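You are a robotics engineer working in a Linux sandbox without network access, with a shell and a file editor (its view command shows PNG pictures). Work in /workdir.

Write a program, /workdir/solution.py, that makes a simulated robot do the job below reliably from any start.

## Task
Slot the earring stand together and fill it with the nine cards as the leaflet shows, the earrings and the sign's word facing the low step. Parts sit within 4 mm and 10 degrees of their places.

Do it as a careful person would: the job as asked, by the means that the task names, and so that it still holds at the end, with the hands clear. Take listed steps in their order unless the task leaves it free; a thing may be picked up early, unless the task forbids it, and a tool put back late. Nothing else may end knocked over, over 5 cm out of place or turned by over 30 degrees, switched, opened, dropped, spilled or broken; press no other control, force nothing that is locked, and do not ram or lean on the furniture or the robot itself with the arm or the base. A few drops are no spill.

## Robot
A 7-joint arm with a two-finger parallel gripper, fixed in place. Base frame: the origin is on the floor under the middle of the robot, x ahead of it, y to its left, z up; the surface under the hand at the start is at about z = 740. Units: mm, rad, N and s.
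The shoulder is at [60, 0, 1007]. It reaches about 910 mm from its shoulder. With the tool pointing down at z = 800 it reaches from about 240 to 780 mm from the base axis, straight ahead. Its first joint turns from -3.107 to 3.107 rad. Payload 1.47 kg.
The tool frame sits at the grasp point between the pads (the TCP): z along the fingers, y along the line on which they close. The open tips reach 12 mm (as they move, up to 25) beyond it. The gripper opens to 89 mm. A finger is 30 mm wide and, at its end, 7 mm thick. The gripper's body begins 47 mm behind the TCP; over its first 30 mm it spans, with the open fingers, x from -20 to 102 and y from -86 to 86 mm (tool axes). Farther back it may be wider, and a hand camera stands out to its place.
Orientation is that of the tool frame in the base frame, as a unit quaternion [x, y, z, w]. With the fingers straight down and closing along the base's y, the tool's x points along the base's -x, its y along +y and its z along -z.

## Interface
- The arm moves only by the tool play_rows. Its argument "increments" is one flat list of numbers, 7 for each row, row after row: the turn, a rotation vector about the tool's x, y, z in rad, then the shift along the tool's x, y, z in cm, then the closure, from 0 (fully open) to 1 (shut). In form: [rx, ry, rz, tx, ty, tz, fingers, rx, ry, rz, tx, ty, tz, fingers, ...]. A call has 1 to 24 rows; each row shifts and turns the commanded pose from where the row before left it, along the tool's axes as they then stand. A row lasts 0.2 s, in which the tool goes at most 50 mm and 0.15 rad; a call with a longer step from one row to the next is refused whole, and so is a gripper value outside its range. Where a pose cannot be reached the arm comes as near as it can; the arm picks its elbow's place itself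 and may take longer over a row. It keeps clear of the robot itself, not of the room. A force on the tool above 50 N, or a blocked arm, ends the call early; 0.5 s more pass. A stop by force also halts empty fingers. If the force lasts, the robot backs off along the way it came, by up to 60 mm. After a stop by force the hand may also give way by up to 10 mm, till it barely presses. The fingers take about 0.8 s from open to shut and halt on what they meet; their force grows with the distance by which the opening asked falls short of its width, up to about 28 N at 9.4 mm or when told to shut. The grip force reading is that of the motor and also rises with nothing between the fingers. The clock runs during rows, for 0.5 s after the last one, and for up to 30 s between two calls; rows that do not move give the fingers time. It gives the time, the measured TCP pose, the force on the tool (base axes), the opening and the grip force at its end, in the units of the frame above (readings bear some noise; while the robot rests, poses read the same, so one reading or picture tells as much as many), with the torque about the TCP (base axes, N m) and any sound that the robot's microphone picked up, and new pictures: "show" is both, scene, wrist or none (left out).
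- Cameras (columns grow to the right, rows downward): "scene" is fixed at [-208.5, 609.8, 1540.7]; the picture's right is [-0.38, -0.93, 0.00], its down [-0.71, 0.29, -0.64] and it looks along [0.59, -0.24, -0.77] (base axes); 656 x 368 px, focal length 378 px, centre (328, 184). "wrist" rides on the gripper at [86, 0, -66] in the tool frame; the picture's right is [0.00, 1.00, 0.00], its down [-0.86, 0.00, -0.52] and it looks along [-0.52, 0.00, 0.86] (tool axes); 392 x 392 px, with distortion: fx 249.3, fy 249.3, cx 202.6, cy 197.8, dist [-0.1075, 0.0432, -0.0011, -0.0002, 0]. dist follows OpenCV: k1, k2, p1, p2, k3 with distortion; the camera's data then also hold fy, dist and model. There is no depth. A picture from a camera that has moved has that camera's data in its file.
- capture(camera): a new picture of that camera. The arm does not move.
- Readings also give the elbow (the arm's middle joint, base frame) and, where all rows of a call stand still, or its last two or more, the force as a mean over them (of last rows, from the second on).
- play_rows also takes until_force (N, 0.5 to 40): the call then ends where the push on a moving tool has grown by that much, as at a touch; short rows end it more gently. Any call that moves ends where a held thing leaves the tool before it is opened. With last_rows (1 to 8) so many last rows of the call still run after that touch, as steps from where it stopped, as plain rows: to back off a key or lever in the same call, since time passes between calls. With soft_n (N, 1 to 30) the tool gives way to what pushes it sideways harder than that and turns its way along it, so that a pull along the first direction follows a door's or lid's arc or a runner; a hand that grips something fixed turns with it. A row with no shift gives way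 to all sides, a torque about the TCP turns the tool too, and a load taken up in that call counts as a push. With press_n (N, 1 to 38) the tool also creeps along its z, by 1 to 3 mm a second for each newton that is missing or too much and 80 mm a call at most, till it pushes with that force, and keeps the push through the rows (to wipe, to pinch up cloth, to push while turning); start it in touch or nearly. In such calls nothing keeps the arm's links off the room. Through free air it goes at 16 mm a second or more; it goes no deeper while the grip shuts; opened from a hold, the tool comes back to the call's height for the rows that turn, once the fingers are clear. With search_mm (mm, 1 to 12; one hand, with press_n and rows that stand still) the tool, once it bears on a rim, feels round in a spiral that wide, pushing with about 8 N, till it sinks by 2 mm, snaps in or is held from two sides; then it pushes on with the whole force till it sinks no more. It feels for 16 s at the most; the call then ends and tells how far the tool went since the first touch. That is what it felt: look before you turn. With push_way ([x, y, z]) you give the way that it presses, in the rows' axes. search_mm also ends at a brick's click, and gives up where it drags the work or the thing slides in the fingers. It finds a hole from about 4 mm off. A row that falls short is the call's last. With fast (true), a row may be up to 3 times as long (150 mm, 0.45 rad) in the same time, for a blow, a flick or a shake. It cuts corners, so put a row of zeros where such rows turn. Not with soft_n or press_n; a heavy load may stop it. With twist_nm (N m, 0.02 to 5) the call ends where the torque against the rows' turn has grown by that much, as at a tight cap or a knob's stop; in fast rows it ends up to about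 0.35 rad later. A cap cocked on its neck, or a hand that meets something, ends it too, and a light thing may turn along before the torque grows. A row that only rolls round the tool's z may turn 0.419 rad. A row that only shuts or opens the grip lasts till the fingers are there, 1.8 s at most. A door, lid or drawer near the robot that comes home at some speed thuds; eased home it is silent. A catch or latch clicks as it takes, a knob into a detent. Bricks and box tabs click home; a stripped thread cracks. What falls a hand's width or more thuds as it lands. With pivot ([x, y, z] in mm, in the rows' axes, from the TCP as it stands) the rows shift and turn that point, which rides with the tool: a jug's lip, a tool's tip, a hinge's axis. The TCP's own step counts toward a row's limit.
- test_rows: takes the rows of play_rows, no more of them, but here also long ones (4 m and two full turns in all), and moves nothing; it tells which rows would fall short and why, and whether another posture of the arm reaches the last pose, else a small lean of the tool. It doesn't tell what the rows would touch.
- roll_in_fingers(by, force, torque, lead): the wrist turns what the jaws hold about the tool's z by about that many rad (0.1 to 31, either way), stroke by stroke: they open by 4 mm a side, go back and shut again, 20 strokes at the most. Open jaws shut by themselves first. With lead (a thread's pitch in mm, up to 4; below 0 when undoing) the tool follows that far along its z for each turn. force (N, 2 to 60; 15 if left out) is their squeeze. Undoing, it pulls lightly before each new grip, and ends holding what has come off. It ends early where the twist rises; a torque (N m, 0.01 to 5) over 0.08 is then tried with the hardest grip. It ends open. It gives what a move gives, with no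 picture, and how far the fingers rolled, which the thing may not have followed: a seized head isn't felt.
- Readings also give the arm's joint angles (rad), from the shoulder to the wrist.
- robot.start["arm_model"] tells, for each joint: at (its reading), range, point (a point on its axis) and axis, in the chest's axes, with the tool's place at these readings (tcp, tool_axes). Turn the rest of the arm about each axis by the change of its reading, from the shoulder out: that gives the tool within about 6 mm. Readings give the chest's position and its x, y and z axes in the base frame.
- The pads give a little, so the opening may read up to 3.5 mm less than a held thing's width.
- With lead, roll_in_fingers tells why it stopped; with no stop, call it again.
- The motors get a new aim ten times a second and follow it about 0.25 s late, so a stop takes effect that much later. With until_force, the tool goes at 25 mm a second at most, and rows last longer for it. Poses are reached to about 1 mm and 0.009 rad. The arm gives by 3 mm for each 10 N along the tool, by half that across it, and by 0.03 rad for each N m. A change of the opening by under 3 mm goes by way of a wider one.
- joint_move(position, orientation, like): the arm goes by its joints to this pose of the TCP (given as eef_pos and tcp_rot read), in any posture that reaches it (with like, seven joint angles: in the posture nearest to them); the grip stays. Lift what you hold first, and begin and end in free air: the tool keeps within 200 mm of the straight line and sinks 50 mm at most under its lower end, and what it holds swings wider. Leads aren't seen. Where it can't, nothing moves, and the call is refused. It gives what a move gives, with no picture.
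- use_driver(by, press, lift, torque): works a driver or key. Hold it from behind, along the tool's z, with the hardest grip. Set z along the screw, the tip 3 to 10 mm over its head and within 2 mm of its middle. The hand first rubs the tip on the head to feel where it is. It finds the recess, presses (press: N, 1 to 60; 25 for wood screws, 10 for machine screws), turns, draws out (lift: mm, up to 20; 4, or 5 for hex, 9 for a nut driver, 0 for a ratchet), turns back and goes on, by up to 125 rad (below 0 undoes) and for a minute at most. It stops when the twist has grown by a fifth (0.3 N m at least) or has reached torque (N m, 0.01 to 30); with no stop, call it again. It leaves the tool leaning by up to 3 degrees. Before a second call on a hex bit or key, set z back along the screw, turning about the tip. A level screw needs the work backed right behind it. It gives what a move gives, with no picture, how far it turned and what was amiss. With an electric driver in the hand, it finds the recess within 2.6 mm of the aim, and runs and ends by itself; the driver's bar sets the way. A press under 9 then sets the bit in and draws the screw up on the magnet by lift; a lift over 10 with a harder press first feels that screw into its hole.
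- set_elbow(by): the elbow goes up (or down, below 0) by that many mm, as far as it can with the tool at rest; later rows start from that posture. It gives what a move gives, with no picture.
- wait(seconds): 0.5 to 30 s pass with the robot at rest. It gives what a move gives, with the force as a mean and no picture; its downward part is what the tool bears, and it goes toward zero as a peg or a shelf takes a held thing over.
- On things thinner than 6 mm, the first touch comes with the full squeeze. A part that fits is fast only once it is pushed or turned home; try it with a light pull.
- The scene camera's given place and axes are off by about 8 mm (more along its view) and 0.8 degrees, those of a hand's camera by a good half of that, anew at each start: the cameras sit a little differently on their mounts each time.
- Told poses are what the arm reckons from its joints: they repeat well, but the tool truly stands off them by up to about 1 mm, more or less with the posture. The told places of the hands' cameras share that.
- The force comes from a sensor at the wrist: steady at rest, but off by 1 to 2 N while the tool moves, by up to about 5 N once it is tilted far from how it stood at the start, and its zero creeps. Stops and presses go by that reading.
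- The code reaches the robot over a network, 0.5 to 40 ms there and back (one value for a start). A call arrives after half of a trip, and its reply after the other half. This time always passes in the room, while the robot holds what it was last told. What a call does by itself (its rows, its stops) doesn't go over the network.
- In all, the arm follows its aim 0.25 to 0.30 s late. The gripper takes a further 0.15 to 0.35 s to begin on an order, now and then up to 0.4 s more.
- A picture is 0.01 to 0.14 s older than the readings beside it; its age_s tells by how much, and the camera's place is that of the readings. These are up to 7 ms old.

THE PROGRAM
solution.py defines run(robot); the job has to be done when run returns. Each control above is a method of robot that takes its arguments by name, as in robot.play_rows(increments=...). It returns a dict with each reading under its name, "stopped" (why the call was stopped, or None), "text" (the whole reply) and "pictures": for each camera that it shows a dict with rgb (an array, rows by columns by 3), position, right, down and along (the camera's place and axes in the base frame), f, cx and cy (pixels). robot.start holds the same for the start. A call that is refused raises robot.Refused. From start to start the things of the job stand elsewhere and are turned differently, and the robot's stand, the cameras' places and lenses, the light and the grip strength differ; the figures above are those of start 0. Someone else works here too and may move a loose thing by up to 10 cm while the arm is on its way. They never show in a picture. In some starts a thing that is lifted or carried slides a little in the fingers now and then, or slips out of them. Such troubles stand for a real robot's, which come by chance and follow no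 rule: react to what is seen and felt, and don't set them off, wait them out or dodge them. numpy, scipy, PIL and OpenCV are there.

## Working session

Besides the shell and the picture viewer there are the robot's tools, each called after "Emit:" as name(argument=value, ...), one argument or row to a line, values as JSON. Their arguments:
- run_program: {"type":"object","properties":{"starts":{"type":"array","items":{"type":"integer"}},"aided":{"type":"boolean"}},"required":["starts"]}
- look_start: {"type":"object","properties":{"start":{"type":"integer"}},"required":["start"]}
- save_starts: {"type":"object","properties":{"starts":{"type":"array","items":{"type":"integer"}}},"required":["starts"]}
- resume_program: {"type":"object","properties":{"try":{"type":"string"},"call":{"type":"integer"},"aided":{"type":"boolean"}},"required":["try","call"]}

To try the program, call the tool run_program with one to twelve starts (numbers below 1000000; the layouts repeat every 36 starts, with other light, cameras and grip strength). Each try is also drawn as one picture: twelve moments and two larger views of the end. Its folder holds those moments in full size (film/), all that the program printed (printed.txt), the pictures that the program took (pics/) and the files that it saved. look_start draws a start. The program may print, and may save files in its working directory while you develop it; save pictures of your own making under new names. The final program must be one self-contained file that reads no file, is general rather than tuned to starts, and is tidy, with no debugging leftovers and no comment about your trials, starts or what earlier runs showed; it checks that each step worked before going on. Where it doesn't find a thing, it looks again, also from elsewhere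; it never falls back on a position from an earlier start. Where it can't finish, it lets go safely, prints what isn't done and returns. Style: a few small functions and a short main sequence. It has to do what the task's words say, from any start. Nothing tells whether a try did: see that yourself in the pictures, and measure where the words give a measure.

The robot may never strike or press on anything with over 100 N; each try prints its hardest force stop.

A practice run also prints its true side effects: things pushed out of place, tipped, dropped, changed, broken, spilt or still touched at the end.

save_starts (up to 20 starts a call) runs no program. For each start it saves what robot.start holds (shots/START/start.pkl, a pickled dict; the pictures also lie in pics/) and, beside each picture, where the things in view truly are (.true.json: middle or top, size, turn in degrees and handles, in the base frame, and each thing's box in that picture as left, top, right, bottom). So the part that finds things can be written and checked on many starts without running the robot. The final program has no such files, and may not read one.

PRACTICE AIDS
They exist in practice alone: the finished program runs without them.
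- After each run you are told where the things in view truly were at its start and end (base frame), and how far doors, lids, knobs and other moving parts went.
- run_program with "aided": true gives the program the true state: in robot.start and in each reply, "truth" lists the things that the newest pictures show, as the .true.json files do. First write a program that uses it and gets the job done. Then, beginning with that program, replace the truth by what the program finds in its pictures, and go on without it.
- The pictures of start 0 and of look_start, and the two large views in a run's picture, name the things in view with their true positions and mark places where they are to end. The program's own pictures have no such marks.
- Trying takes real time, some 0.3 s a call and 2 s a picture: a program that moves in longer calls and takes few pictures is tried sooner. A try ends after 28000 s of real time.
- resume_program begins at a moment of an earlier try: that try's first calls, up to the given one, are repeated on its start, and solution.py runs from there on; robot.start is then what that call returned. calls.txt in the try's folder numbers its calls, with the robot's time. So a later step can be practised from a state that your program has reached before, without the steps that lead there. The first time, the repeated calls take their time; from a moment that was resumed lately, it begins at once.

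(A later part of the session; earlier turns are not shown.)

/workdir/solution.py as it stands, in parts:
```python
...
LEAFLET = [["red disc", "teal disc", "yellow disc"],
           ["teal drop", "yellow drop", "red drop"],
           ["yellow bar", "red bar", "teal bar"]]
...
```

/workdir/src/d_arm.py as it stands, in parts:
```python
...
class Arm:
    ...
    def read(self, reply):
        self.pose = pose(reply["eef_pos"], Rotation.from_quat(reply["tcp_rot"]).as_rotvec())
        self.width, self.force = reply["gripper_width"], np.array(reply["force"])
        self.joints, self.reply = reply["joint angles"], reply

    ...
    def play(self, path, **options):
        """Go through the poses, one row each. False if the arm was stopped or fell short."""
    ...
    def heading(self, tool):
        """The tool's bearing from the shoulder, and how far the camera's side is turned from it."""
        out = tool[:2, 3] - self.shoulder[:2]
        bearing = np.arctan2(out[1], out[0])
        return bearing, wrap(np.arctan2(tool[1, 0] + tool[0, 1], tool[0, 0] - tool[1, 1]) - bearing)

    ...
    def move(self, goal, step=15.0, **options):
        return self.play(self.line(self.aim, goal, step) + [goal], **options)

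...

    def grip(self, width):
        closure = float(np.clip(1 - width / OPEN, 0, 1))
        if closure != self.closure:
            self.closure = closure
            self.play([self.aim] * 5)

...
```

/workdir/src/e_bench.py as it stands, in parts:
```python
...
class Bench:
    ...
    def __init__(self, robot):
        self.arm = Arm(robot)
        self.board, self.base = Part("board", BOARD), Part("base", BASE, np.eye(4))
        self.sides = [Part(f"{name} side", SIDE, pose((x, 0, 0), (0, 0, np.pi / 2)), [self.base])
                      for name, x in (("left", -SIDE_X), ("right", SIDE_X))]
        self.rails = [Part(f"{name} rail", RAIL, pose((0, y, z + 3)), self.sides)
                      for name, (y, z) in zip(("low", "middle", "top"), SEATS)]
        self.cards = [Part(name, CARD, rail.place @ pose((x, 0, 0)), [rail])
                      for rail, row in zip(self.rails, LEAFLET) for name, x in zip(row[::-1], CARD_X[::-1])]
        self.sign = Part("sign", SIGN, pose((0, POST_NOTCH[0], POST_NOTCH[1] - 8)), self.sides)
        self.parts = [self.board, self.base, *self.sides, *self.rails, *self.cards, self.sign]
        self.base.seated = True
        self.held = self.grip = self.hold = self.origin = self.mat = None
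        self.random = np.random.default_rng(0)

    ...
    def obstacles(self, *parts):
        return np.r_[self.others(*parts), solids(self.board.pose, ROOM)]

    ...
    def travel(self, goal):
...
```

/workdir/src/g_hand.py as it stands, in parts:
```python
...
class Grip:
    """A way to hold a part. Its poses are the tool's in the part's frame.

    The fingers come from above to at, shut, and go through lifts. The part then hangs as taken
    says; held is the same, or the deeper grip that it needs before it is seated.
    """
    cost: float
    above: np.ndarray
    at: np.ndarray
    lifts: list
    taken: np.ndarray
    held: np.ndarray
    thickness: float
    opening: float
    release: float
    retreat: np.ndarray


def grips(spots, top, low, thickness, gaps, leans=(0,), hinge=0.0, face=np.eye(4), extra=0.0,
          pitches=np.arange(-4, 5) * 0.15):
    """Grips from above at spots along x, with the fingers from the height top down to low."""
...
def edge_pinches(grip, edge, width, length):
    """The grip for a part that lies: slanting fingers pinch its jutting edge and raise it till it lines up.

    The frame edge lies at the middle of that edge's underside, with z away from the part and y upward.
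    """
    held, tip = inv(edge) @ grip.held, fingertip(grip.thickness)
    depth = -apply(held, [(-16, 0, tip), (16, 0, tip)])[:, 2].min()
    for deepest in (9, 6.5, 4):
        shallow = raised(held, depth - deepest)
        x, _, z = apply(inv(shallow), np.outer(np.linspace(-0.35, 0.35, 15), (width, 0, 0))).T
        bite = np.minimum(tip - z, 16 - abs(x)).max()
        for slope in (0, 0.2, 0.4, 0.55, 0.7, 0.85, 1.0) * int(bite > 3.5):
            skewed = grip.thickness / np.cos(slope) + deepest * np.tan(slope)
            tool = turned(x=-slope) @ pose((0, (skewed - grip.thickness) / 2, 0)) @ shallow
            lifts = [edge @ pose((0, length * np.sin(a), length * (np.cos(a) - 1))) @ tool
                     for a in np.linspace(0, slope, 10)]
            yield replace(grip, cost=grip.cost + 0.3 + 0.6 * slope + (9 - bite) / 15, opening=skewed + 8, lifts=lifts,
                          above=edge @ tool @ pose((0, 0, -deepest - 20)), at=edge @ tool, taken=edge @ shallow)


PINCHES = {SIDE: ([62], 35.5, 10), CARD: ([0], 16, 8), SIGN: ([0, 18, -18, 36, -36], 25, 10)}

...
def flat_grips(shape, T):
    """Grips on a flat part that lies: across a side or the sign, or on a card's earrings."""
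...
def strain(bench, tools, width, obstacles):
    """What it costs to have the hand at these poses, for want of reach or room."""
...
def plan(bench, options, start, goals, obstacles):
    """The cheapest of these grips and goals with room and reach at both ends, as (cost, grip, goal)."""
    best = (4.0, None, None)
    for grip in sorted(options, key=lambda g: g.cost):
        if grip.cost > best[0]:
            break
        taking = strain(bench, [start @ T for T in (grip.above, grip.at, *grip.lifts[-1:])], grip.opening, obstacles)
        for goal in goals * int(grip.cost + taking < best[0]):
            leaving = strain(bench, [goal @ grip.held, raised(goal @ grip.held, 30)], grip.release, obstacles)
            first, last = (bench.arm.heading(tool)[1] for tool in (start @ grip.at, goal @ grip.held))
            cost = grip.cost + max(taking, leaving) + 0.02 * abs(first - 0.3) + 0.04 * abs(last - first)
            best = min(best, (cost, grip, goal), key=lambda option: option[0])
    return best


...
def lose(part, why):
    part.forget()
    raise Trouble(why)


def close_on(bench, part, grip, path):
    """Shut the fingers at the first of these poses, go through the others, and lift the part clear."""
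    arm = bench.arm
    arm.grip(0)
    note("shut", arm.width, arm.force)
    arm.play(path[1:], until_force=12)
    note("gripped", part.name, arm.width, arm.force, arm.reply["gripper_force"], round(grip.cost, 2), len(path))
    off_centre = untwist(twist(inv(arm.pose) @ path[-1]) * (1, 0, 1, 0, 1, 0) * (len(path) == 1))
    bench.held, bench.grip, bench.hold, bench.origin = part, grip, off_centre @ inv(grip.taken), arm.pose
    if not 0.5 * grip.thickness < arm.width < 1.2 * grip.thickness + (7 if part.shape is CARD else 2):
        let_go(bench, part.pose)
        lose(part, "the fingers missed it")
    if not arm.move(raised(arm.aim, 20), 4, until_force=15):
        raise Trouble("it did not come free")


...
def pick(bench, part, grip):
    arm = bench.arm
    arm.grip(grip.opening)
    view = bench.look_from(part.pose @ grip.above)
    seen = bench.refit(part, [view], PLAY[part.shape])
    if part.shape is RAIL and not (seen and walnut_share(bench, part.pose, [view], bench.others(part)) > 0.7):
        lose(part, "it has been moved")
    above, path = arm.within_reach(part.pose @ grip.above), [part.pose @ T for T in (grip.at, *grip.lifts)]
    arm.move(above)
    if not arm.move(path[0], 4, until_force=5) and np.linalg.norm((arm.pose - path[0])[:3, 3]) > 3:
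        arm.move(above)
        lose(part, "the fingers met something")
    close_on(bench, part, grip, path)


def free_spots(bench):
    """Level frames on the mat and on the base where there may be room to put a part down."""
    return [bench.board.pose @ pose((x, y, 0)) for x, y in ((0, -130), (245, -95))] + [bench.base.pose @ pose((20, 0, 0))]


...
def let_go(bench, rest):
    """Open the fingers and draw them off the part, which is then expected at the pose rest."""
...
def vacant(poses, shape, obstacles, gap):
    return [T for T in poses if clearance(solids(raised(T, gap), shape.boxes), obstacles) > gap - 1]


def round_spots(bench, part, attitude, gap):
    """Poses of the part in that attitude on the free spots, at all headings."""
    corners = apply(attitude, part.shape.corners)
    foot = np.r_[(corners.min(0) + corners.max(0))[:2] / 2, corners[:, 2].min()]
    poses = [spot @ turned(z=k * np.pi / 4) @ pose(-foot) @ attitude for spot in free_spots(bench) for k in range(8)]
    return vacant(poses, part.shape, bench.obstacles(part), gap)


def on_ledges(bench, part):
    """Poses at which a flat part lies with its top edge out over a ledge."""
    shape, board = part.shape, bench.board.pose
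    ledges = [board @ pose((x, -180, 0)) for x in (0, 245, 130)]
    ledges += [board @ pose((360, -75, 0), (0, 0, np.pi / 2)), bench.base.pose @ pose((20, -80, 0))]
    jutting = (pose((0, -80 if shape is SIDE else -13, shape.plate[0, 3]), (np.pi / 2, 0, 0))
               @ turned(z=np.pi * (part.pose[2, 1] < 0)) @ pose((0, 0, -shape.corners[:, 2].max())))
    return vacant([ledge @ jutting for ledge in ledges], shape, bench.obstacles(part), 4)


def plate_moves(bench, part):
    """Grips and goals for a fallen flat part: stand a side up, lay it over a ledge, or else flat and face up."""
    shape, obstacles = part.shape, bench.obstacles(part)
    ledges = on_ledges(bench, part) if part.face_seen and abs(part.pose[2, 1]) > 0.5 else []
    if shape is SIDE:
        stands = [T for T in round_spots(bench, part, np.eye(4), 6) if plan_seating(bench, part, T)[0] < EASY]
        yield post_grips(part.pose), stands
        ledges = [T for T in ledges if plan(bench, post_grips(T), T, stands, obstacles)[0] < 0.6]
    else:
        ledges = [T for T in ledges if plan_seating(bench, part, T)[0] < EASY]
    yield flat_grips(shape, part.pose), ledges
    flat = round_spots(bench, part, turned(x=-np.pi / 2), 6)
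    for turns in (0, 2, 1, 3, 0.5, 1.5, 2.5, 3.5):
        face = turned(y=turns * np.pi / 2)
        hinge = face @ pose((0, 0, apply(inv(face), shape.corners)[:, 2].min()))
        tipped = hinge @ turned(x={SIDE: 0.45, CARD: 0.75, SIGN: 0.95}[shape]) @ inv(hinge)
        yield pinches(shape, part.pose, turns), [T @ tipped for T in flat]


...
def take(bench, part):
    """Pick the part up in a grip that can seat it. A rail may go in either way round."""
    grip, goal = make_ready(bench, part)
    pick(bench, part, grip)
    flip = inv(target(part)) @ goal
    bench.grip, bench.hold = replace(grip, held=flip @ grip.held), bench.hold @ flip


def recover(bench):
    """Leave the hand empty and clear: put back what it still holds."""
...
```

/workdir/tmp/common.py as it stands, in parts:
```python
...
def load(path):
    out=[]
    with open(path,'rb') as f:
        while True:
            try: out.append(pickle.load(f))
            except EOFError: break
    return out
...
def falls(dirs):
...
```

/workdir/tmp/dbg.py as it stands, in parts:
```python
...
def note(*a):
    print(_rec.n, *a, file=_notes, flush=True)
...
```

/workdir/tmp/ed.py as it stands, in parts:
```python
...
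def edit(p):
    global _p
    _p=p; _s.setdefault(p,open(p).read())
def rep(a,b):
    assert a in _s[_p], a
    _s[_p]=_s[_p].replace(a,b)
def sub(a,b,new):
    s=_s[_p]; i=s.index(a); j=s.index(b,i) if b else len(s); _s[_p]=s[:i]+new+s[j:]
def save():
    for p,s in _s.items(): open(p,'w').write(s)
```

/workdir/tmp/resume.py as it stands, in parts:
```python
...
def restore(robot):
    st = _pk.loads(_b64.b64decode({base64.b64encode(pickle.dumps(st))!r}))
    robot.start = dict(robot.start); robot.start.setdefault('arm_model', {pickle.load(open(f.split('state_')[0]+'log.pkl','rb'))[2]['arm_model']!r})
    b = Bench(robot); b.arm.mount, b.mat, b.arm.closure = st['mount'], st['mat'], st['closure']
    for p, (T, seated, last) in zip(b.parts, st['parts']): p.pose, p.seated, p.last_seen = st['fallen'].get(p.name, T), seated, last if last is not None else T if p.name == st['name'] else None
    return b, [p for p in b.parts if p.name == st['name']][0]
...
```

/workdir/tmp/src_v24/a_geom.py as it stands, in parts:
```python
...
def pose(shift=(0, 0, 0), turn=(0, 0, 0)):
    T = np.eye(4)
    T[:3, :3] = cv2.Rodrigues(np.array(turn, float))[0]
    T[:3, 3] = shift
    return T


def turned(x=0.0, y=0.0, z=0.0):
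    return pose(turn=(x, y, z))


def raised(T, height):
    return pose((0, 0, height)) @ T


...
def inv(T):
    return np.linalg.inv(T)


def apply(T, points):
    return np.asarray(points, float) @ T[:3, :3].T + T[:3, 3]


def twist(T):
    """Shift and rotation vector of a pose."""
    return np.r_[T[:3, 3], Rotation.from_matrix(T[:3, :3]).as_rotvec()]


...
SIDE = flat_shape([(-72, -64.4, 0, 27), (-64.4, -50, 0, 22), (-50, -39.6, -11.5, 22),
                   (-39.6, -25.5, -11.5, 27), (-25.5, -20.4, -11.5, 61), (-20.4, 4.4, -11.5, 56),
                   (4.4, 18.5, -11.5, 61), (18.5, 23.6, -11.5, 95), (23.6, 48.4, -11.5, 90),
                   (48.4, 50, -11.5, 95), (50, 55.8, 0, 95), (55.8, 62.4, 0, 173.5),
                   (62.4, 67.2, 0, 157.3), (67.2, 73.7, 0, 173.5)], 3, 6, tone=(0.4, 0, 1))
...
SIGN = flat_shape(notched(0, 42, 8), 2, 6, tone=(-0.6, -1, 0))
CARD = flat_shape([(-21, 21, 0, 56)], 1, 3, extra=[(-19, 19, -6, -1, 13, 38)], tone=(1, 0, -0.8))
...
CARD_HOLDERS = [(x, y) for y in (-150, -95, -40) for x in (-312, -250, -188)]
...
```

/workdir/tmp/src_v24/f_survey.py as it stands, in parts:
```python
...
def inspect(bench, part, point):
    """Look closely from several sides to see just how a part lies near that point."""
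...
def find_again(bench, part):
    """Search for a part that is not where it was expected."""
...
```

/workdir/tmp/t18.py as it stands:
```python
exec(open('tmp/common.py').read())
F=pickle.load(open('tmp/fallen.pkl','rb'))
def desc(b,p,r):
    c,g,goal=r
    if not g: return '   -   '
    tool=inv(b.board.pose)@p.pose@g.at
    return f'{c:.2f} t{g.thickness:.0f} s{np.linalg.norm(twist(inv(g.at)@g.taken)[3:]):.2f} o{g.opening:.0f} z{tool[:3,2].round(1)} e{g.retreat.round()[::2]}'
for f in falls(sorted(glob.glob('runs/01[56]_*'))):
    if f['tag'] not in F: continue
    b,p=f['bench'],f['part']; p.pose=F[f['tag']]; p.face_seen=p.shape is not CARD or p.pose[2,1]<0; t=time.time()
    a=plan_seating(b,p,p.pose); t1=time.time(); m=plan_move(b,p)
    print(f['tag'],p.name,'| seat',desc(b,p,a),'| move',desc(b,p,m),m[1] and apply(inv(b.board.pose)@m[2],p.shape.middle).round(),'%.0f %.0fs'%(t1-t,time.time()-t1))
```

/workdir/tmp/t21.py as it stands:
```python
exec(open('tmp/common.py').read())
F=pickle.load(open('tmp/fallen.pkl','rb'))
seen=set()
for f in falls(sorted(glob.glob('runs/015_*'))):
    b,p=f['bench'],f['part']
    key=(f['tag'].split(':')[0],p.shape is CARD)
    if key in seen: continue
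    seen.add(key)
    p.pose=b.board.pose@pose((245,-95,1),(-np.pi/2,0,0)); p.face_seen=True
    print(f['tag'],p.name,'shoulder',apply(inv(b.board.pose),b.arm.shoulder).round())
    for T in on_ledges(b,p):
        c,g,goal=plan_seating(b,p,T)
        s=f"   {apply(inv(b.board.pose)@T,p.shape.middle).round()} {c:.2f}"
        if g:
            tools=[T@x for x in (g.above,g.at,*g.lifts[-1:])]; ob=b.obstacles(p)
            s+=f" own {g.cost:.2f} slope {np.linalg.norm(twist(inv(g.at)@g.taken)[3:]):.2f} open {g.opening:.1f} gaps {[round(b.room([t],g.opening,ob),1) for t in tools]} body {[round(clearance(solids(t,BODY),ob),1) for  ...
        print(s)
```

```bash
cd /workdir && export OMP_NUM_THREADS=1 && cp -r src tmp/src_v25 && cat tmp/ed.py && cat > tmp/e1.py <<'EOF'
exec(open('tmp/ed.py').read())
edit('src/g_hand.py')
sub('def on_ledges(bench, part):', 'def plate_moves(bench, part):', '''def on_ledges(bench, part):
    """Poses at which a flat part lies with its top out over a ledge: the base, or the front card holder."""
    shape, board = part.shape, bench.board.pose
    if shape is SIDE:
        ledges = [bench.base.pose @ pose((20, -160, 0)), board @ pose((0, -260, 0)), board @ pose((245, -260, 0))]
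    elif shape is SIGN:
        ledges = [board @ pose((-250, -176, 14))]
    else:
        ledges = [board @ pose((x, -182, 14)) for x, _ in CARD_HOLDERS[:3]]
    lying = (pose((0, 0, shape.plate[0, 3]), (np.pi / 2, 0, 0)) @ turned(z=np.pi * (part.pose[2, 1] < 0))
             @ pose((0, 0, -shape.corners[:, 2].max())))
    return vacant([ledge @ lying for ledge in ledges], shape, bench.obstacles(part), 4)


''')
save()
EOF
python tmp/e1.py; grep -n "def on_ledges" -A18 src/g_hand.py | tail -5; sed -i 's/round(b.room(\[t\],g.opening,ob),1)/float(round(b.room([t],g.opening,ob),1))/; s/round(clearance(solids(t,BODY),ob),1)/int(clearance(solids(t,BODY),ob))/' tmp/t21.py; python tmp/t21.py
cat > tmp/t22.py <<'EOF'
exec(open('tmp/common.py').read())
F=pickle.load(open('tmp/fallen.pkl','rb'))
for f in falls(sorted(glob.glob('runs/015_*'))):
    if f['tag'] not in F: continue
    b,p=f['bench'],f['part']; T=inv(b.board.pose)@F[f['tag']]
    print(f['tag'],p.name,apply(T,p.shape.middle).round(),'normal',(-T[:3,1]).round(2),'up',T[:3,2].round(2))
EOF
python tmp/t22.py
```

```text
import atexit
_s={}
def edit(p):
    global _p
    _p=p; _s.setdefault(p,open(p).read())
def rep(a,b):
    assert a in _s[_p], a
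    _s[_p]=_s[_p].replace(a,b)
def sub(a,b,new):
    s=_s[_p]; i=s.index(a); j=s.index(b,i) if b else len(s); _s[_p]=s[:i]+new+s[j:]
def save():
    for p,s in _s.items(): open(p,'w').write(s)
381-def plate_moves(bench, part):
382-    """Grips and goals for a fallen flat part: stand a side up, lay it over a ledge, or else flat and face up."""
383-    shape, obstacles = part.shape, bench.obstacles(part)
384-    ledges = on_ledges(bench, part) if part.face_seen and abs(part.pose[2, 1]) > 0.5 else []
385-    if shape is SIDE:
44:101 yellow disc shoulder [ 148. -523.  254.]
   [-312. -154.   15.] 1.01 own 0.91 slope 0.40 open 11.9 gaps [23.5, 2.8, 18.3] body [30, 30, 30] spare [239, 232, 237]
44:275 sign shoulder [ 148. -523.  254.]
   [-250. -149.   16.] 1.05 own 0.79 slope 0.20 open 12.9 gaps [17.4, 2.3, 10.2] body [30, 28, 30] spare [197, 205, 201]
46:103 yellow disc shoulder [ 196. -574.  254.]
   [-312. -154.   15.] 1.02 own 0.91 slope 0.40 open 11.9 gaps [23.5, 2.8, 18.3] body [30, 30, 30] spare [182, 173, 177]
46:274 sign shoulder [ 196. -574.  254.]
   [-250. -149.   16.] 1.13 own 0.79 slope 0.20 open 12.9 gaps [17.4, 2.3, 10.2] body [30, 28, 30] spare [226, 217, 220]
48:126 teal disc shoulder [  48. -524.  253.]
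   [-312. -154.   15.] 1.02 own 0.91 slope 0.40 open 11.9 gaps [23.5, 2.8, 18.3] body [30, 30, 30] spare [147, 156, 150]
48:288 sign shoulder [  48. -524.  253.]
   [-250. -149.   16.] 1.06 own 0.79 slope 0.20 open 12.9 gaps [17.4, 2.3, 10.2] body [30, 28, 30] spare [111, 120, 117]
57:147 red drop shoulder [ 197. -523.  254.]
   [-312. -154.   15.] 1.01 own 0.91 slope 0.40 open 11.9 gaps [23.5, 2.8, 18.3] body [30, 30, 30] spare [193, 187, 191]
57:270 sign shoulder [ 197. -523.  254.]
   [-250. -149.   16.] 1.05 own 0.79 slope 0.20 open 12.9 gaps [17.4, 2.3, 10.2] body [30, 28, 30] spare [237, 231, 234]
44:101 yellow disc [-310. -147.   20.] normal [ 0.  0. -1.] up [ 0. -1. -0.]
44:126 teal disc [-186.  -66.   15.] normal [-0.   -0.01 -1.  ] up [ 0.   -1.    0.01]
44:188 teal drop [-133.  -94.    9.] normal [-0.23  0.01 -0.97] up [-0.75  0.64  0.19]
44:253 yellow bar [-265. -191.    2.] normal [-0.01  0.4  -0.91] up [-0.43 -0.83 -0.36]
44:275 sign [-234.   36.    1.] normal [ 0.    0.02 -1.  ] up [ 0.   -1.   -0.02]
46:103 yellow disc [-282. -202.   -4.] normal [ 0.01  0.24 -0.97] up [0.01 0.97 0.24]
46:142 red disc [-69. -41.  71.] normal [-0.01 -0.63  0.78] up [-0.    0.78  0.63]
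46:178 yellow drop [-69. -65.  53.] normal [-0.26 -0.   -0.97] up [-0.97 -0.02  0.26]
46:217 teal bar [-228.  -76.   17.] normal [-0.   -0.57 -0.82] up [-0.   -0.82  0.57]
46:274 sign [-236.   58.   30.] normal [ 0.01 -1.   -0.  ] up [-0. -0.  1.]
48:126 teal disc [-55. -34.  71.] normal [ 0.02 -0.72  0.69] up [0.   0.69 0.72]
48:152 red disc [ -93. -101.   12.] normal [ 0.01  0.37 -0.93] up [-0.04 -0.93 -0.37]
48:179 red drop [-155.  -79.   16.] normal [-0.11 -0.47 -0.88] up [ 0.   -0.88  0.47]
48:206 yellow drop [  8. -37.  67.] normal [-0.04 -0.69  0.72] up [1.   0.02 0.08]
48:288 sign [-242.   48.   13.] normal [ 0.    0.44 -0.9 ] up [ 0.01 -0.9  -0.44]
57:147 red drop [-190. -111.   19.] normal [-0.    0.64 -0.77] up [0.   0.77 0.64]
57:231 red bar [-146.  -54.   11.] normal [ 0.2  -0.47  0.86] up [0.91 0.41 0.  ]
57:270 sign [-235.   54.   29.] normal [ 0. -1.  0.] up [-0.  0.  1.]
```

```bash
cd /workdir && export OMP_NUM_THREADS=1 && cat > tmp/x8.py <<'EOF'
def steep(part, turns, slope, deepest, gap, side):
    shape, T = part.shape, part.pose
    face, half = turned(y=turns * np.pi / 2), 1
    x, _, z = apply(inv(face), shape.corners).T
    top, ends, lean = z.max(), x[z > z.max() - 1], (T @ face)[2, 1]
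    edge = face @ pose((ends.mean(), 0, top), (0, 0, np.pi * (lean < 0))) @ pose((0, -half, 0))
    grip = list(grips([ends.mean()], top, top - 16, 2, [8], face=face, pitches=[0]))[side]
    shallow = raised(inv(edge) @ grip.held, 16 - deepest); length = np.ptp(z)
    skewed = 2 / np.cos(slope) + deepest * np.tan(slope)
    tool = turned(x=-slope) @ pose((0, (skewed - 2) / 2, 0)) @ shallow
    lifts = [edge @ pose((0, length * np.sin(a), length * (np.cos(a) - 1))) @ tool for a in np.linspace(0, slope, 10)]
    return replace(grip, opening=skewed + 2 * gap, lifts=lifts, above=edge @ tool @ pose((0, 0, -deepest - 20)), at=edge @ tool, taken=edge @ shallow)

def lay_down(bench, part, turns):
    face = turned(y=turns * np.pi / 2)
    hinge = face @ pose((0, 0, apply(inv(face), CARD.corners)[:, 2].min()))
    tipped = hinge @ turned(x=-0.9) @ inv(hinge)
    poses = [T @ tipped for T in round_spots(bench, part, turned(x=np.pi / 2), 6) if apply(inv(bench.board.pose), T[:3, 3])[0] > 150]
    g = bench.grip
    goal = min(poses, key=lambda T: strain(bench, [T @ g.held], 18, bench.obstacles(part)) + 0.1 * abs(bench.arm.heading(T @ g.held)[1]))
    bench.travel(raised(goal @ inv(bench.hold), 15))
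    bench.arm.move(raised(goal @ inv(bench.hold), -3.5), 2, until_force=2.5)
    let_go(bench, goal)
    part.last_seen = goal
    inspect(bench, part, apply(bench.board.pose, (245, -95, 6)))

def run(robot):
    bench, part = restore(robot)
    part = [c for c in bench.cards if c.name == NAME][0]
    take(bench, part); lay_down(bench, part, 0)
    for turns, slope, deepest, gap in TRIALS:
        if part.pose is None: find_again(bench, part)
        grip = max((steep(part, turns, slope, deepest, gap, s) for s in (0, 1)), key=lambda g: -abs(bench.arm.heading(part.pose @ g.at)[1]))
        arm = bench.arm; where = apply(part.pose, CARD.middle)
        arm.grip(grip.opening); bench.travel(part.pose @ grip.above)
        path = [part.pose @ T for T in (grip.at, *grip.lifts)]
        arm.move(path[0] @ pose((0, 0, -4)), 4, until_force=3)
        free = arm.move(path[0], 1, until_force=1.5)
        short = (inv(path[0]) @ arm.pose)[:3, 3].round(1); f = arm.force
        path = [pose(arm.aim[:3, 3] - path[0][:3, 3]) @ T for T in path]
        try:
            close_on(bench, part, grip, path)
            note('TRIAL', turns, slope, deepest, gap, 'free', free, short, f, 'OK', arm.width)
            lay_down(bench, part, turns)
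        except Trouble as t:
            note('TRIAL', turns, slope, deepest, gap, 'free', free, short, f, 'FAIL', t)
            recover(bench); inspect(bench, part, where)
EOF
(echo 'NAME="teal disc"; TRIALS=[(0,1.15,3.5,2.5),(1,1.15,3.5,2.5),(0,1.3,4,2.5),(1,1.3,4,2.5),(0,1.0,3,2.5),(1,1.0,3,2.5)]'; cat tmp/x8.py) > tmp/x9.py; python tmp/resume.py 46:103 tmp/x9.py
```

```text
015_start46 103 yellow disc
```

Emit:
resume_program(
  try="015_start46",
  call=103,
)

```text
start 46: the program ran to its end; ended at 594 s after 137 calls; force stops 0; side effects: none; picture: runs/026_start46/film.png
truly, at the start (base frame, mm): stepped side middle [504.0, 441.0, 847.0], turned -45.0 degrees; stepped side middle [568.0, 377.0, 847.0], turned -45.0 degrees; slotted rail middle [385.0, 258.0, 761.0], turned -45.0 degrees; red disc earring card middle [77.0, 650.0, 786.0], turned -45.0 degrees; teal disc earring card middle [160.0, 645.0, 786.0], turned -45.0 degrees; yellow disc earring card middle [-5.0, 655.0, 786.0], turned -45.0 degrees; slotted rail middle [424.0, 296.0, 761.0], turned -45.0 degrees; teal drop earring card middle [72.0, 733.0, 786.0], turned -45.0 degrees; yellow drop earring card middle [82.0, 567.0, 786.0], turned -45.0 degrees; red drop earring card middle [121.0, 606.0, 786.0], turned -45.0 degrees; slotted rail middle [462.0, 334.0, 761.0], turned -45.0 degrees; yellow bar earring card middle [38.0, 611.0, 786.0], turned -45.0 degrees; red bar earring card middle [33.0, 694.0, 786.0], turned -45.0 degrees; teal bar earring card middle [116.0, 689.0, 786.0], turned -45.0 degrees; earrings sign middle [202.0, 760.0, 773.0], turned -45.0 degrees; earring stand board middle [308.0, 527.0, 753.0], turned -45.0 degrees
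truly, at the end (base frame, mm): stepped side middle [266.0, 605.0, 851.0], turned -45.0 degrees; stepped side middle [386.0, 485.0, 851.0], turned -45.0 degrees; slotted rail middle [351.0, 570.0, 863.0], turned -45.0 degrees; red disc earring card middle [76.0, 649.0, 785.0], turned -45.0 degrees; teal disc earring card middle [429.0, 298.0, 755.0], turned -135.0 degrees; yellow disc earring card middle [-17.0, 602.0, 745.0], turned -46.0 degrees; slotted rail middle [320.0, 538.0, 829.0], turned -45.0 degrees; teal drop earring card middle [71.0, 732.0, 785.0], turned -45.0 degrees; yellow drop earring card middle [81.0, 566.0, 785.0], turned -45.0 degrees; red drop earring card middle [120.0, 605.0, 785.0], turned -45.0 degrees; slotted rail middle [289.0, 507.0, 795.0], turned -45.0 degrees; yellow bar earring card middle [37.0, 610.0, 785.0], turned -45.0 degrees; red bar earring card middle [32.0, 693.0, 785.0], turned -45.0 degrees; teal bar earring card middle [115.0, 688.0, 785.0], turned -45.0 degrees; earrings sign middle [202.0, 760.0, 773.0], turned -45.0 degrees; earring stand base middle [325.0, 545.0, 761.0], turned -45.0 degrees
```

```bash
cd /workdir; grep -E "TRIAL|spot|shut|gripped|#" runs/026_*/notes.txt | cut -c1-170
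```

```text
6 shut 2.0 [-0.5 -1.2 -0.1]
6 gripped teal disc 2.0 [-0.5 -1.2 -0.1] 23.9 0.04 1
21 spot teal disc 0.79 [219. -94.   6.  69.  70.  70.]
27 shut 0.0 [ 0.5  0.4 -0.4]
28 gripped teal disc 0.0 [ 0.4  0.2 -0.3] 22.9 0.04 11
30 TRIAL 0 1.15 3.5 2.5 free False [-0.3  0.4 -2.2] [ 0.1  0.1 -0.1] FAIL the fingers missed it
40 spot teal disc 0.76 [214. -94.   7.  69.  69.  70.]
45 shut 0.0 [0.6 0.1 0.2]
46 gripped teal disc 0.0 [0.3 0.4 0.1] 23.0 0.04 11
48 TRIAL 1 1.15 3.5 2.5 free False [ 0.2 -0.3 -1.5] [0.3 0.4 0.1] FAIL the fingers missed it
58 spot teal disc 0.75 [ 271. -100.    6.  -69.  -70.   69.]
64 shut 7.5 [-1.2 -0.2  6.1]
65 gripped teal disc 2.0 [ 0.4  0.  -0.7] 24.0 0.04 11
66 TRIAL 0 1.3 4 2.5 free False [-0.2  0.3 -1.4] [ 0.4  0.3 -0.1] OK 2.0
79 spot teal disc 0.76 [221. -95.   6.  69.  69.  70.]
86 shut 0.0 [1.  0.8 2.1]
87    # play_rows 455.5 ['stopped in row 4: the held thing left the tool; the commanded pose is now the measured one']
87 gripped teal disc 0.0 [ 0.5 -0.2 -0.2] 22.7 0.04 11
89 TRIAL 1 1.3 4 2.5 free False [-0.3  0.  -1. ] [ 0.5  0.3 -0.1] FAIL the fingers missed it
99 spot teal disc 0.71 [ 221. -105.    6.   69.   69.   69.]
105 shut 0.0 [ 0.5  0.1 -0.5]
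106 gripped teal disc 0.0 [ 0.6  0.2 -0.8] 23.0 0.04 11
108 TRIAL 0 1.0 3 2.5 free False [-0.4  0.8 -2.9] [ 0.6  0.2 -0.3] FAIL the fingers missed it
118 spot teal disc 0.73 [ 276. -106.    6.  -70.  -70.   69.]
123 shut 0.0 [ 0.3 -0.2 -0.2]
124 gripped teal disc 0.0 [ 0.4 -0.3 -0.9] 22.5 0.04 11
126 TRIAL 1 1.0 3 2.5 free False [ 0.5  0.3 -2.8] [ 0.4 -0.4 -0.2] FAIL the fingers missed it
137 spot teal disc 0.73 [ 276. -102.    6.   69.  -70.  -69.]
```

```bash
cd /workdir && export OMP_NUM_THREADS=1 && sed -i 's/free = arm.move(path\[0\], 1, until_force=1.5)/arm.play([arm.aim] * 12, press_n=2); free = True; arm.aim = arm.pose/' tmp/x8.py && (echo 'NAME="teal disc"; TRIALS=[(0,1.4,2,2.5),(1,1.4,2,2.5),(2,1.4,2,2.5),(0,1.3,1.5,2.5),(1,1.3,1.5,2.5),(0,1.45,2.5,2.5),(0,1.35,2.5,2.5),(1,1.35,2.5,2.5)]'; cat tmp/x8.py) > tmp/x9.py; python tmp/resume.py 46:103 tmp/x9.py
```

```text
015_start46 103 yellow disc
```

Emit:
resume_program(
  try="015_start46",
  call=103,
)

```text
start 46: the program ran to its end; ended at 751 s after 183 calls; force stops 0; side effects: none; picture: runs/027_start46/film.png
truly, at the start (base frame, mm): stepped side middle [504.0, 441.0, 847.0], turned -45.0 degrees; stepped side middle [568.0, 377.0, 847.0], turned -45.0 degrees; slotted rail middle [385.0, 258.0, 761.0], turned -45.0 degrees; red disc earring card middle [77.0, 650.0, 786.0], turned -45.0 degrees; teal disc earring card middle [160.0, 645.0, 786.0], turned -45.0 degrees; yellow disc earring card middle [-5.0, 655.0, 786.0], turned -45.0 degrees; slotted rail middle [424.0, 296.0, 761.0], turned -45.0 degrees; teal drop earring card middle [72.0, 733.0, 786.0], turned -45.0 degrees; yellow drop earring card middle [82.0, 567.0, 786.0], turned -45.0 degrees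; red drop earring card middle [121.0, 606.0, 786.0], turned -45.0 degrees; slotted rail middle [462.0, 334.0, 761.0], turned -45.0 degrees; yellow bar earring card middle [38.0, 611.0, 786.0], turned -45.0 degrees; red bar earring card middle [33.0, 694.0, 786.0], turned -45.0 degrees; teal bar earring card middle [116.0, 689.0, 786.0], turned -45.0 degrees; earrings sign middle [202.0, 760.0, 773.0], turned -45.0 degrees; earring stand board middle [308.0, 527.0, 753.0], turned -45.0 degrees
truly, at the end (base frame, mm): stepped side middle [266.0, 605.0, 851.0], turned -45.0 degrees; stepped side middle [386.0, 485.0, 851.0], turned -45.0 degrees; slotted rail middle [351.0, 570.0, 863.0], turned -45.0 degrees; red disc earring card middle [77.0, 649.0, 785.0], turned -45.0 degrees; teal disc earring card middle [433.0, 302.0, 755.0], turned 135.0 degrees; yellow disc earring card middle [-17.0, 602.0, 745.0], turned -46.0 degrees; slotted rail middle [320.0, 538.0, 829.0], turned -45.0 degrees; teal drop earring card middle [71.0, 732.0, 785.0], turned -45.0 degrees; yellow drop earring card middle [81.0, 566.0, 785.0], turned -45.0 degrees; red drop earring card middle [120.0, 605.0, 785.0], turned -45.0 degrees; slotted rail middle [289.0, 508.0, 795.0], turned -45.0 degrees; yellow bar earring card middle [37.0, 610.0, 785.0], turned -45.0 degrees; red bar earring card middle [33.0, 693.0, 785.0], turned -45.0 degrees; teal bar earring card middle [115.0, 688.0, 785.0], turned -45.0 degrees; earrings sign middle [202.0, 760.0, 773.0], turned -45.0 degrees; earring stand base middle [325.0, 545.0, 761.0], turned -45.0 degrees
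```

```bash
cd /workdir; grep -E "TRIAL|spot|shut|gripped|#" runs/027_*/notes.txt | cut -c1-190
```

```text
6 shut 2.0 [-0.3 -0.7 -0.2]
6 gripped teal disc 2.0 [-0.3 -0.7 -0.2] 24.2 0.04 1
21 spot teal disc 0.72 [218. -95.   6.  69.  70.  70.]
27 shut 9.6 [ 0.5 -1.5  9.3]
28 gripped teal disc 2.0 [ 1.   0.5 -0.2] 24.2 0.04 11
29 TRIAL 0 1.4 2 2.5 free True [0.5 0.  0.4] [-0.4 -0.3  2.4] OK 2.0
42 spot teal disc 0.75 [276. -95.   6. -69. -70.  70.]
47 shut 11.3 [-2.6 -2.2  9.3]
48 gripped teal disc 2.9 [ 0.4  0.  -0.7] 24.7 0.04 11
49 TRIAL 1 1.4 2 2.5 free True [-0.1 -0.5  0.6] [ 0.  -0.3  2.3] OK 2.9
62 spot teal disc 0.74 [ 245. -124.    6.    1. -127. -127.]
67 shut 11.9 [-3.  -3.8 11.1]
68 gripped teal disc 2.0 [ 0.4  0.4 -0.4] 24.2 0.04 11
69 TRIAL 2 1.4 2 2.5 free True [ 0.3 -0.3  0.5] [ 0.3 -0.2  2.1] OK 2.0
82 spot teal disc 0.78 [217. -95.   6.  70.  68.  69.]
88 shut 0.0 [ 0.6 -0.1 -0.4]
89 gripped teal disc 0.0 [ 0.6 -0.1 -0.6] 23.2 0.04 11
91 TRIAL 0 1.3 1.5 2.5 free True [ 0.5 -0.   1.2] [ 0.3 -0.8  2.3] FAIL the fingers missed it
101 spot teal disc 0.79 [210. -96.   6. -69.  70. -69.]
108 shut 0.0 [1.1 1.  4.8]
109    # play_rows 525.7 ['stopped in row 4: the held thing left the tool; the commanded pose is now the measured one']
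109 gripped teal disc 0.0 [ 0.4  0.2 -0.3] 20.8 0.04 11
111 TRIAL 1 1.3 1.5 2.5 free True [ 0.2 -0.5  0.8] [1.4 1.4 2. ] FAIL the fingers missed it
121 spot teal disc 0.72 [ 266. -101.    6.  -69.  -69.   70.]
127 shut 25.2 [-3.1  0.2 12.1]
128 gripped teal disc 2.0 [ 0.2  0.  -0.2] 12.8 0.04 11
129 TRIAL 0 1.45 2.5 2.5 free True [ 0.6 -0.1  2.2] [-0.3 -0.7  2.5] OK 2.0
142 spot teal disc 0.79 [260. -97.   6.  69. -69. -69.]
148 shut 9.6 [-2.1 -0.5  9. ]
149 gripped teal disc 2.0 [ 0.4  0.1 -0.3] 24.6 0.04 11
150 TRIAL 0 1.35 2.5 2.5 free True [-0.1  0.6  1. ] [-0.6 -0.6  2.5] OK 2.0
163 spot teal disc 0.76 [214. -95.   6. -69.  69. -69.]
168 shut 10.4 [0.6 0.9 8.8]
169 gripped teal disc 2.3 [ 0.2  0.2 -0.2] 24.5 0.04 11
170 TRIAL 1 1.35 2.5 2.5 free True [ 0.9 -0.1  0.5] [0.9 0.9 2.6] OK 2.3
183 spot teal disc 0.8 [248. -68.   6.  90.  -0.  -0.]
```

```bash
cd /workdir && export OMP_NUM_THREADS=1 && cat > tmp/e1.py <<'EOF'
exec(open('tmp/ed.py').read())
edit('src/g_hand.py')
rep('''    The fingers come from above to at, shut, and go through lifts. The part then hangs as taken
    says; held is the same, or the deeper grip that it needs before it is seated.
''','''    The fingers come from above to at, feel on till they press, shut, and go through lifts. The part
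    then hangs as taken says; held is the same, or the deeper grip that it needs before it is seated.
''')
rep('''    retreat: np.ndarray

''','''    retreat: np.ndarray
    press: float = 0.0

''')
sub('    for deepest in (9, 6.5, 4):', 'PINCHES = ', '''    for deepest, slope, press in [*itertools.product((9, 6.5, 4), (0, 0.2, 0.4, 0.55, 0.7, 0.85, 1), [0]), (2, 1.4, 2)]:
        shallow = raised(held, depth - deepest)
        x, _, z = apply(inv(shallow), np.outer(np.linspace(-0.35, 0.35, 15), (width, 0, 0))).T
        bite = np.minimum(tip - z, 16 - abs(x)).max()
        if bite < min(3.5, 0.8 * deepest):
            continue
        skewed = grip.thickness / np.cos(slope) + deepest * np.tan(slope)
        tool = turned(x=-slope) @ pose((0, (skewed - grip.thickness) / 2, 0)) @ shallow
        lifts = [edge @ pose((0, length * np.sin(a), length * (np.cos(a) - 1))) @ tool for a in np.linspace(0, slope, 10)]
        risk = 0.6 if press else 6 * slope ** 2 / bite + (9 - bite) / 15
        yield replace(grip, cost=grip.cost + 0.3 + risk, opening=skewed + (5 if press else 8), press=press,
                      above=lifts[0] @ pose((0, 0, -deepest - 20)), at=lifts[0] @ pose((0, 0, -3 if press else 0)),
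                      lifts=lifts, taken=edge @ shallow)


''')
rep('''        for goal in goals * int(grip.cost + taking < best[0]):''','''        taking += 0.4 * sum(np.all(abs(twist(inv(miss) @ start @ grip.at)) < [12] * 3 + [0.35] * 3) for miss in bench.misses)
        for goal in goals * int(grip.cost + taking < best[0]):''')
rep('''        let_go(bench, part.pose)
        lose(part, "the fingers missed it")''','''        let_go(bench, part.pose)
        lose(part, "the fingers missed it")''')
rep('''    arm.move(above)
    if not arm.move(path[0], 4, until_force=5) and np.linalg.norm((arm.pose - path[0])[:3, 3]) > 3:
        arm.move(above)
        lose(part, "the fingers met something")
    close_on(bench, part, grip, path)
''','''    arm.move(above)
    bench.misses.append(path[0])
    if not arm.move(path[0], 4, until_force=5) and np.linalg.norm((arm.pose - path[0])[:3, 3]) > 3:
        arm.move(above)
        lose(part, "the fingers met something")
    if grip.press:
        arm.press(grip.press)
        path = [pose((arm.aim - path[1])[:3, 3]) @ T for T in path]
    close_on(bench, part, grip, path)
    bench.misses.pop()
''')
rep('''    flat = round_spots(bench, part, turned(x=-np.pi / 2), 6)
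''','''    flat = round_spots(bench, part, turned(x=-np.pi / 2), 6)
    if part.pose[2, 1] < 0 and not ledges and not vacant([part.pose], shape, obstacles, 25):
        yield flat_grips(shape, part.pose), vacant(flat, shape, obstacles, 30)
''')
edit('src/d_arm.py')
rep('''    def grip(self, width):''','''    def press(self, force):
        self.play([self.aim] * 12, press_n=force)
        self.aim, self.doubt = self.pose, 25 * self.SCATTER

    def grip(self, width):''')
edit('src/e_bench.py')
rep('''        self.random = np.random.default_rng(0)''','''        self.misses, self.random = [], np.random.default_rng(0)''')
save()
EOF
python tmp/e1.py; time python tmp/t18.py 2>&1 | cut -c1-210
```

```text
44:101 yellow disc | seat    -    | move 0.39 t2 s0.20 o12 z[-0.   1.  -0.2] e[ 0. 40.] [237. -95.  20.] 0 0s
44:126 teal disc | seat    -    | move 1.22 t2 s1.40 o28 z[-0.2 -0.2 -1. ] e[40.  0.] [ 245. -101.   15.] 0 4s
44:188 teal drop | seat    -    | move 0.96 t2 s1.40 o28 z[-0.1  0.  -1. ] e[28. 28.] [238. -88.  25.] 0 5s
44:253 yellow bar | seat    -    | move 0.97 t2 s1.40 o28 z[ 0.1  0.3 -0.9] e[-40.  -0.] [245. -89.  15.] 0 4s
44:275 sign | seat    -    | move 1.16 t42 s0.00 o58 z[ 0.  0. -1.] e[0. 0.] [-250. -149.   16.] 2 5s
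46:103 yellow disc | seat    -    | move 0.75 t2 s0.20 o11 z[0. 1. 0.] e[  0. -40.] [ 240. -100.   20.] 0 1s
46:142 red disc | seat 0.96 t2 s1.40 o28 z[ 0.   0.5 -0.9] e[ 0. 40.] | move 0.20 t22 s0.00 o38 z[ 0.   0.6 -0.8] e[0. 0.] [-312. -154.   15.] 0 0s
46:178 yellow drop | seat    -    | move 0.38 t2 s0.20 o12 z[-0.1  1.  -0.2] e[40.  0.] [241. -99.  15.] 0 2s
46:217 teal bar | seat    -    | move 0.84 t2 s0.85 o21 z[ 0.   0.1 -1. ] e[ 0. 40.] [ 240. -100.   20.] 0 1s
46:274 sign | seat 0.66 t4 s0.00 o24 z[-0.4 -0.  -0.9] e[ 0. 52.] | move 0.67 t4 s0.00 o24 z[-0.4 -0.  -0.9] e[ 0. 52.] [ 245. -107.   15.] 0 0s
48:126 teal disc | seat 0.97 t2 s1.40 o28 z[-0.   0.6 -0.8] e[ 0. 40.] | move 0.97 t2 s1.40 o28 z[-0.   0.6 -0.8] e[ 0. 40.] [ 240. -100.   20.] 0 5s
48:152 red disc | seat    -    | move 0.97 t2 s1.40 o28 z[ 0.1  0.2 -1. ] e[-28. -28.] [245. -86.  25.] 0 5s
48:179 red drop | seat    -    | move 0.79 t2 s0.40 o14 z[-0.2  0.6 -0.8] e[ 0. 40.] [ 240. -100.   20.] 0 1s
48:206 yellow drop | seat    -    | move 1.62 t2 s1.40 o28 z[ 0.2  0.8 -0.6] e[  0. -40.] [253. -95.  20.] 0 7s
48:288 sign | seat    -    | move 0.98 t4 s1.40 o40 z[ 0.   0.3 -1. ] e[  0. -52.] [251. -95.  24.] 2 5s
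57:147 red drop | seat    -    | move 0.46 t2 s0.40 o14 z[-0.  -0.5 -0.9] e[ 0. 40.] [250. -90.  20.] 0 0s
57:231 red bar | seat    -    | move 0.98 t2 s1.40 o28 z[-0.   0.4 -0.9] e[-28. -28.] [ 245. -104.   25.] 0 5s
57:270 sign | seat 0.23 t4 s0.00 o24 z[-0.1 -0.  -1. ] e[ 0. 52.] | move 0.24 t4 s0.00 o24 z[-0.1 -0.  -1. ] e[ 0. 52.] [ 245. -107.   15.] 0 0s
58:33 left side | seat    -    | move 0.32 t72 s0.00 o86 z[-0. -0. -1.] e[0. 0.] [  5. -53.  21.] 0 0s
59:110 left side | seat    -    | move 0.48 t6 s0.00 o26 z[ 0.   1.  -0.2] e[  0. -66.] [ 29. -14.  67.] 0 0s
62:50 right side | seat    -    | move 0.17 t72 s0.00 o86 z[ 0.   0.2 -1. ] e[0. 0.] [  5. -54.  21.] 0 0s
63:33 left side | seat    -    | move 0.11 t72 s0.00 o86 z[-0. -0. -1.] e[0. 0.] [  4. -53.  20.] 0 0s
real	1m4.886s
user	1m2.021s
sys	0m1.036s
```

```bash
cd /workdir; cat tmp/slip.py; cat tmp/slide.py; ls tmp/x*.py; cat tmp/x2.py | head -30
```

```text
# ---- practice harness: let a part go in mid-carry
import os as _os
_slipped = set()
_play0 = Arm.play
def _play(self, path, **options):
    p = _bench.held
    if p and not options and p.name in _SLIP and p.name not in _slipped and len(path) > 7:
        _slipped.add(p.name)
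        k = _SLIP[p.name] if _SLIP[p.name] is not None else int(_rng.integers(0, min(len(path) - 2, 19 if _rng.random() < 0.35 else 10)))
        poses = [self.aim] + path[:k + 4]
        steps = [twist(inv(a) @ b) for a, b in zip(poses, poses[1:])]
        rows = [float(v) for i, s in enumerate(steps) for v in (*s[3:], *s[:3] / 10, 1.0 if i < k else 1 - (self.width + 4) / OPEN)]
        self.robot.play_rows(increments=rows)
        self.read(dict(self.robot.play_rows(increments=[0, 0, 0, 0, 0, 0, 1.0] * 3), stopped='the held thing left the tool'))
        self.aim, self.doubt = self.pose, 25 * self.SCATTER
        note('SLIP', p.name, k, len(path), self.width)
        return False
    return _play0(self, path, **options)
Arm.play = _play
_run1 = run
def run(robot):
    global _rng, _SLIP
    _rng = np.random.default_rng(int(robot.start['pictures']['scene']['rgb'].sum()))
    _SLIP = _choose(_rng)
    _run1(robot)
def save_state(tag):
    b = _bench
    _pickle.dump(dict(n=_rec.n, mount=b.arm.mount, mat=b.mat, closure=b.arm.closure, parts=[(p.pose, p.seated, p.last_seen) for p in b.parts]), open(f'state_{_rec.n}_{tag.replace(" ", "_")}.pkl', 'wb'))
_recover0 = recover
def recover(bench):
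    p = bench.held
    _recover0(bench)
    if p: save_state(p.name)

# ---- practice harness: grip off the planned spot without telling the program
_close0, _slid = close_on, set()
def close_on(bench, part, grip, path):
    rng = np.random.default_rng(_rec.n)
    if part.name not in _slid and rng.random() < {SIDE: .9, RAIL: .5, CARD: .3, SIGN: .9}[part.shape] and len(path) == 1:
        size = {SIDE: 14, RAIL: 6, CARD: 7, SIGN: 10}[part.shape]
        off = pose((0, 0, 15)) @ pose((rng.uniform(-.6, .6) * size, 0, -rng.uniform(.2, 1) * size), (0, rng.uniform(-.06, .06), 0)) @ pose((0, 0, -15))
        note('SLIDE', part.name, (twist(off) * K).round(1))
        path = [path[0] @ off]; bench.arm.move(path[0], 3)
    _slid.add(part.name)
    _close0(bench, part, grip, path)
tmp/x1.py
tmp/x2.py
tmp/x3.py
tmp/x4.py
tmp/x4b.py
tmp/x5.py
tmp/x6.py
tmp/x8.py
tmp/x9.py
def _choose(rng):
    names = [n for row in LEAFLET for n in row[::-1]]
    return {n: None for n in list(rng.permutation(names)[:4]) + ['sign']}
_find0 = find_again
def find_again(bench, part):
    if part.shape is RAIL: return _find0(bench, part)
    bench.arm.grip(OPEN)
    x, y, _ = apply(inv(bench.board.pose), part.last_seen[:3, 3]); truth = []
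    for stop in [(x - 10, y - 20, 240, 180, 0.45), (x - 40, y - 70, 240, 250, 0.3)]:
        bench.look_from(bench.over(*stop)); truth += _rec.last.get('truth') or []
    key = part.name if part.shape is CARD else part.name.split()[-1]
    t = [t for t in truth if key in t['name'] and (part.shape is not SIDE or t['tilt'] > 3)]
    if t:
        note('FALLEN', part.name, apply(inv(bench.board.pose), t[0]['centre']).round(), t[0]['yaw'], t[0]['tilt'], t[0]['centre'])
        if t[0]['centre'][2] > 730:
            for d in [(0, 0.1, 1), (-0.5, -0.3, 1), (0.4, -0.5, 1)]:
                try: bench.look_at(t[0]['centre'] + _rng.normal(size=3) * 4, bench.board.pose[:3, :3] @ d, 170 if part.shape is CARD else 250)
                except Trouble: pass
    else: note('FALLEN', part.name, 'unseen')
    raise GiveUp('x')
```

```bash
cd /workdir && cat > tmp/c1.py <<'EOF'
def _choose(rng):
    names = [n for row in LEAFLET for n in row[::-1]]
    return {n: None for n in list(rng.permutation(names)[:2]) + ['sign']}
EOF
cat src/*.py tmp/dbg.py tmp/slip.py tmp/c1.py > solution.py; python -c "import ast;ast.parse(open('solution.py').read())"
```

```text
(no output)
```

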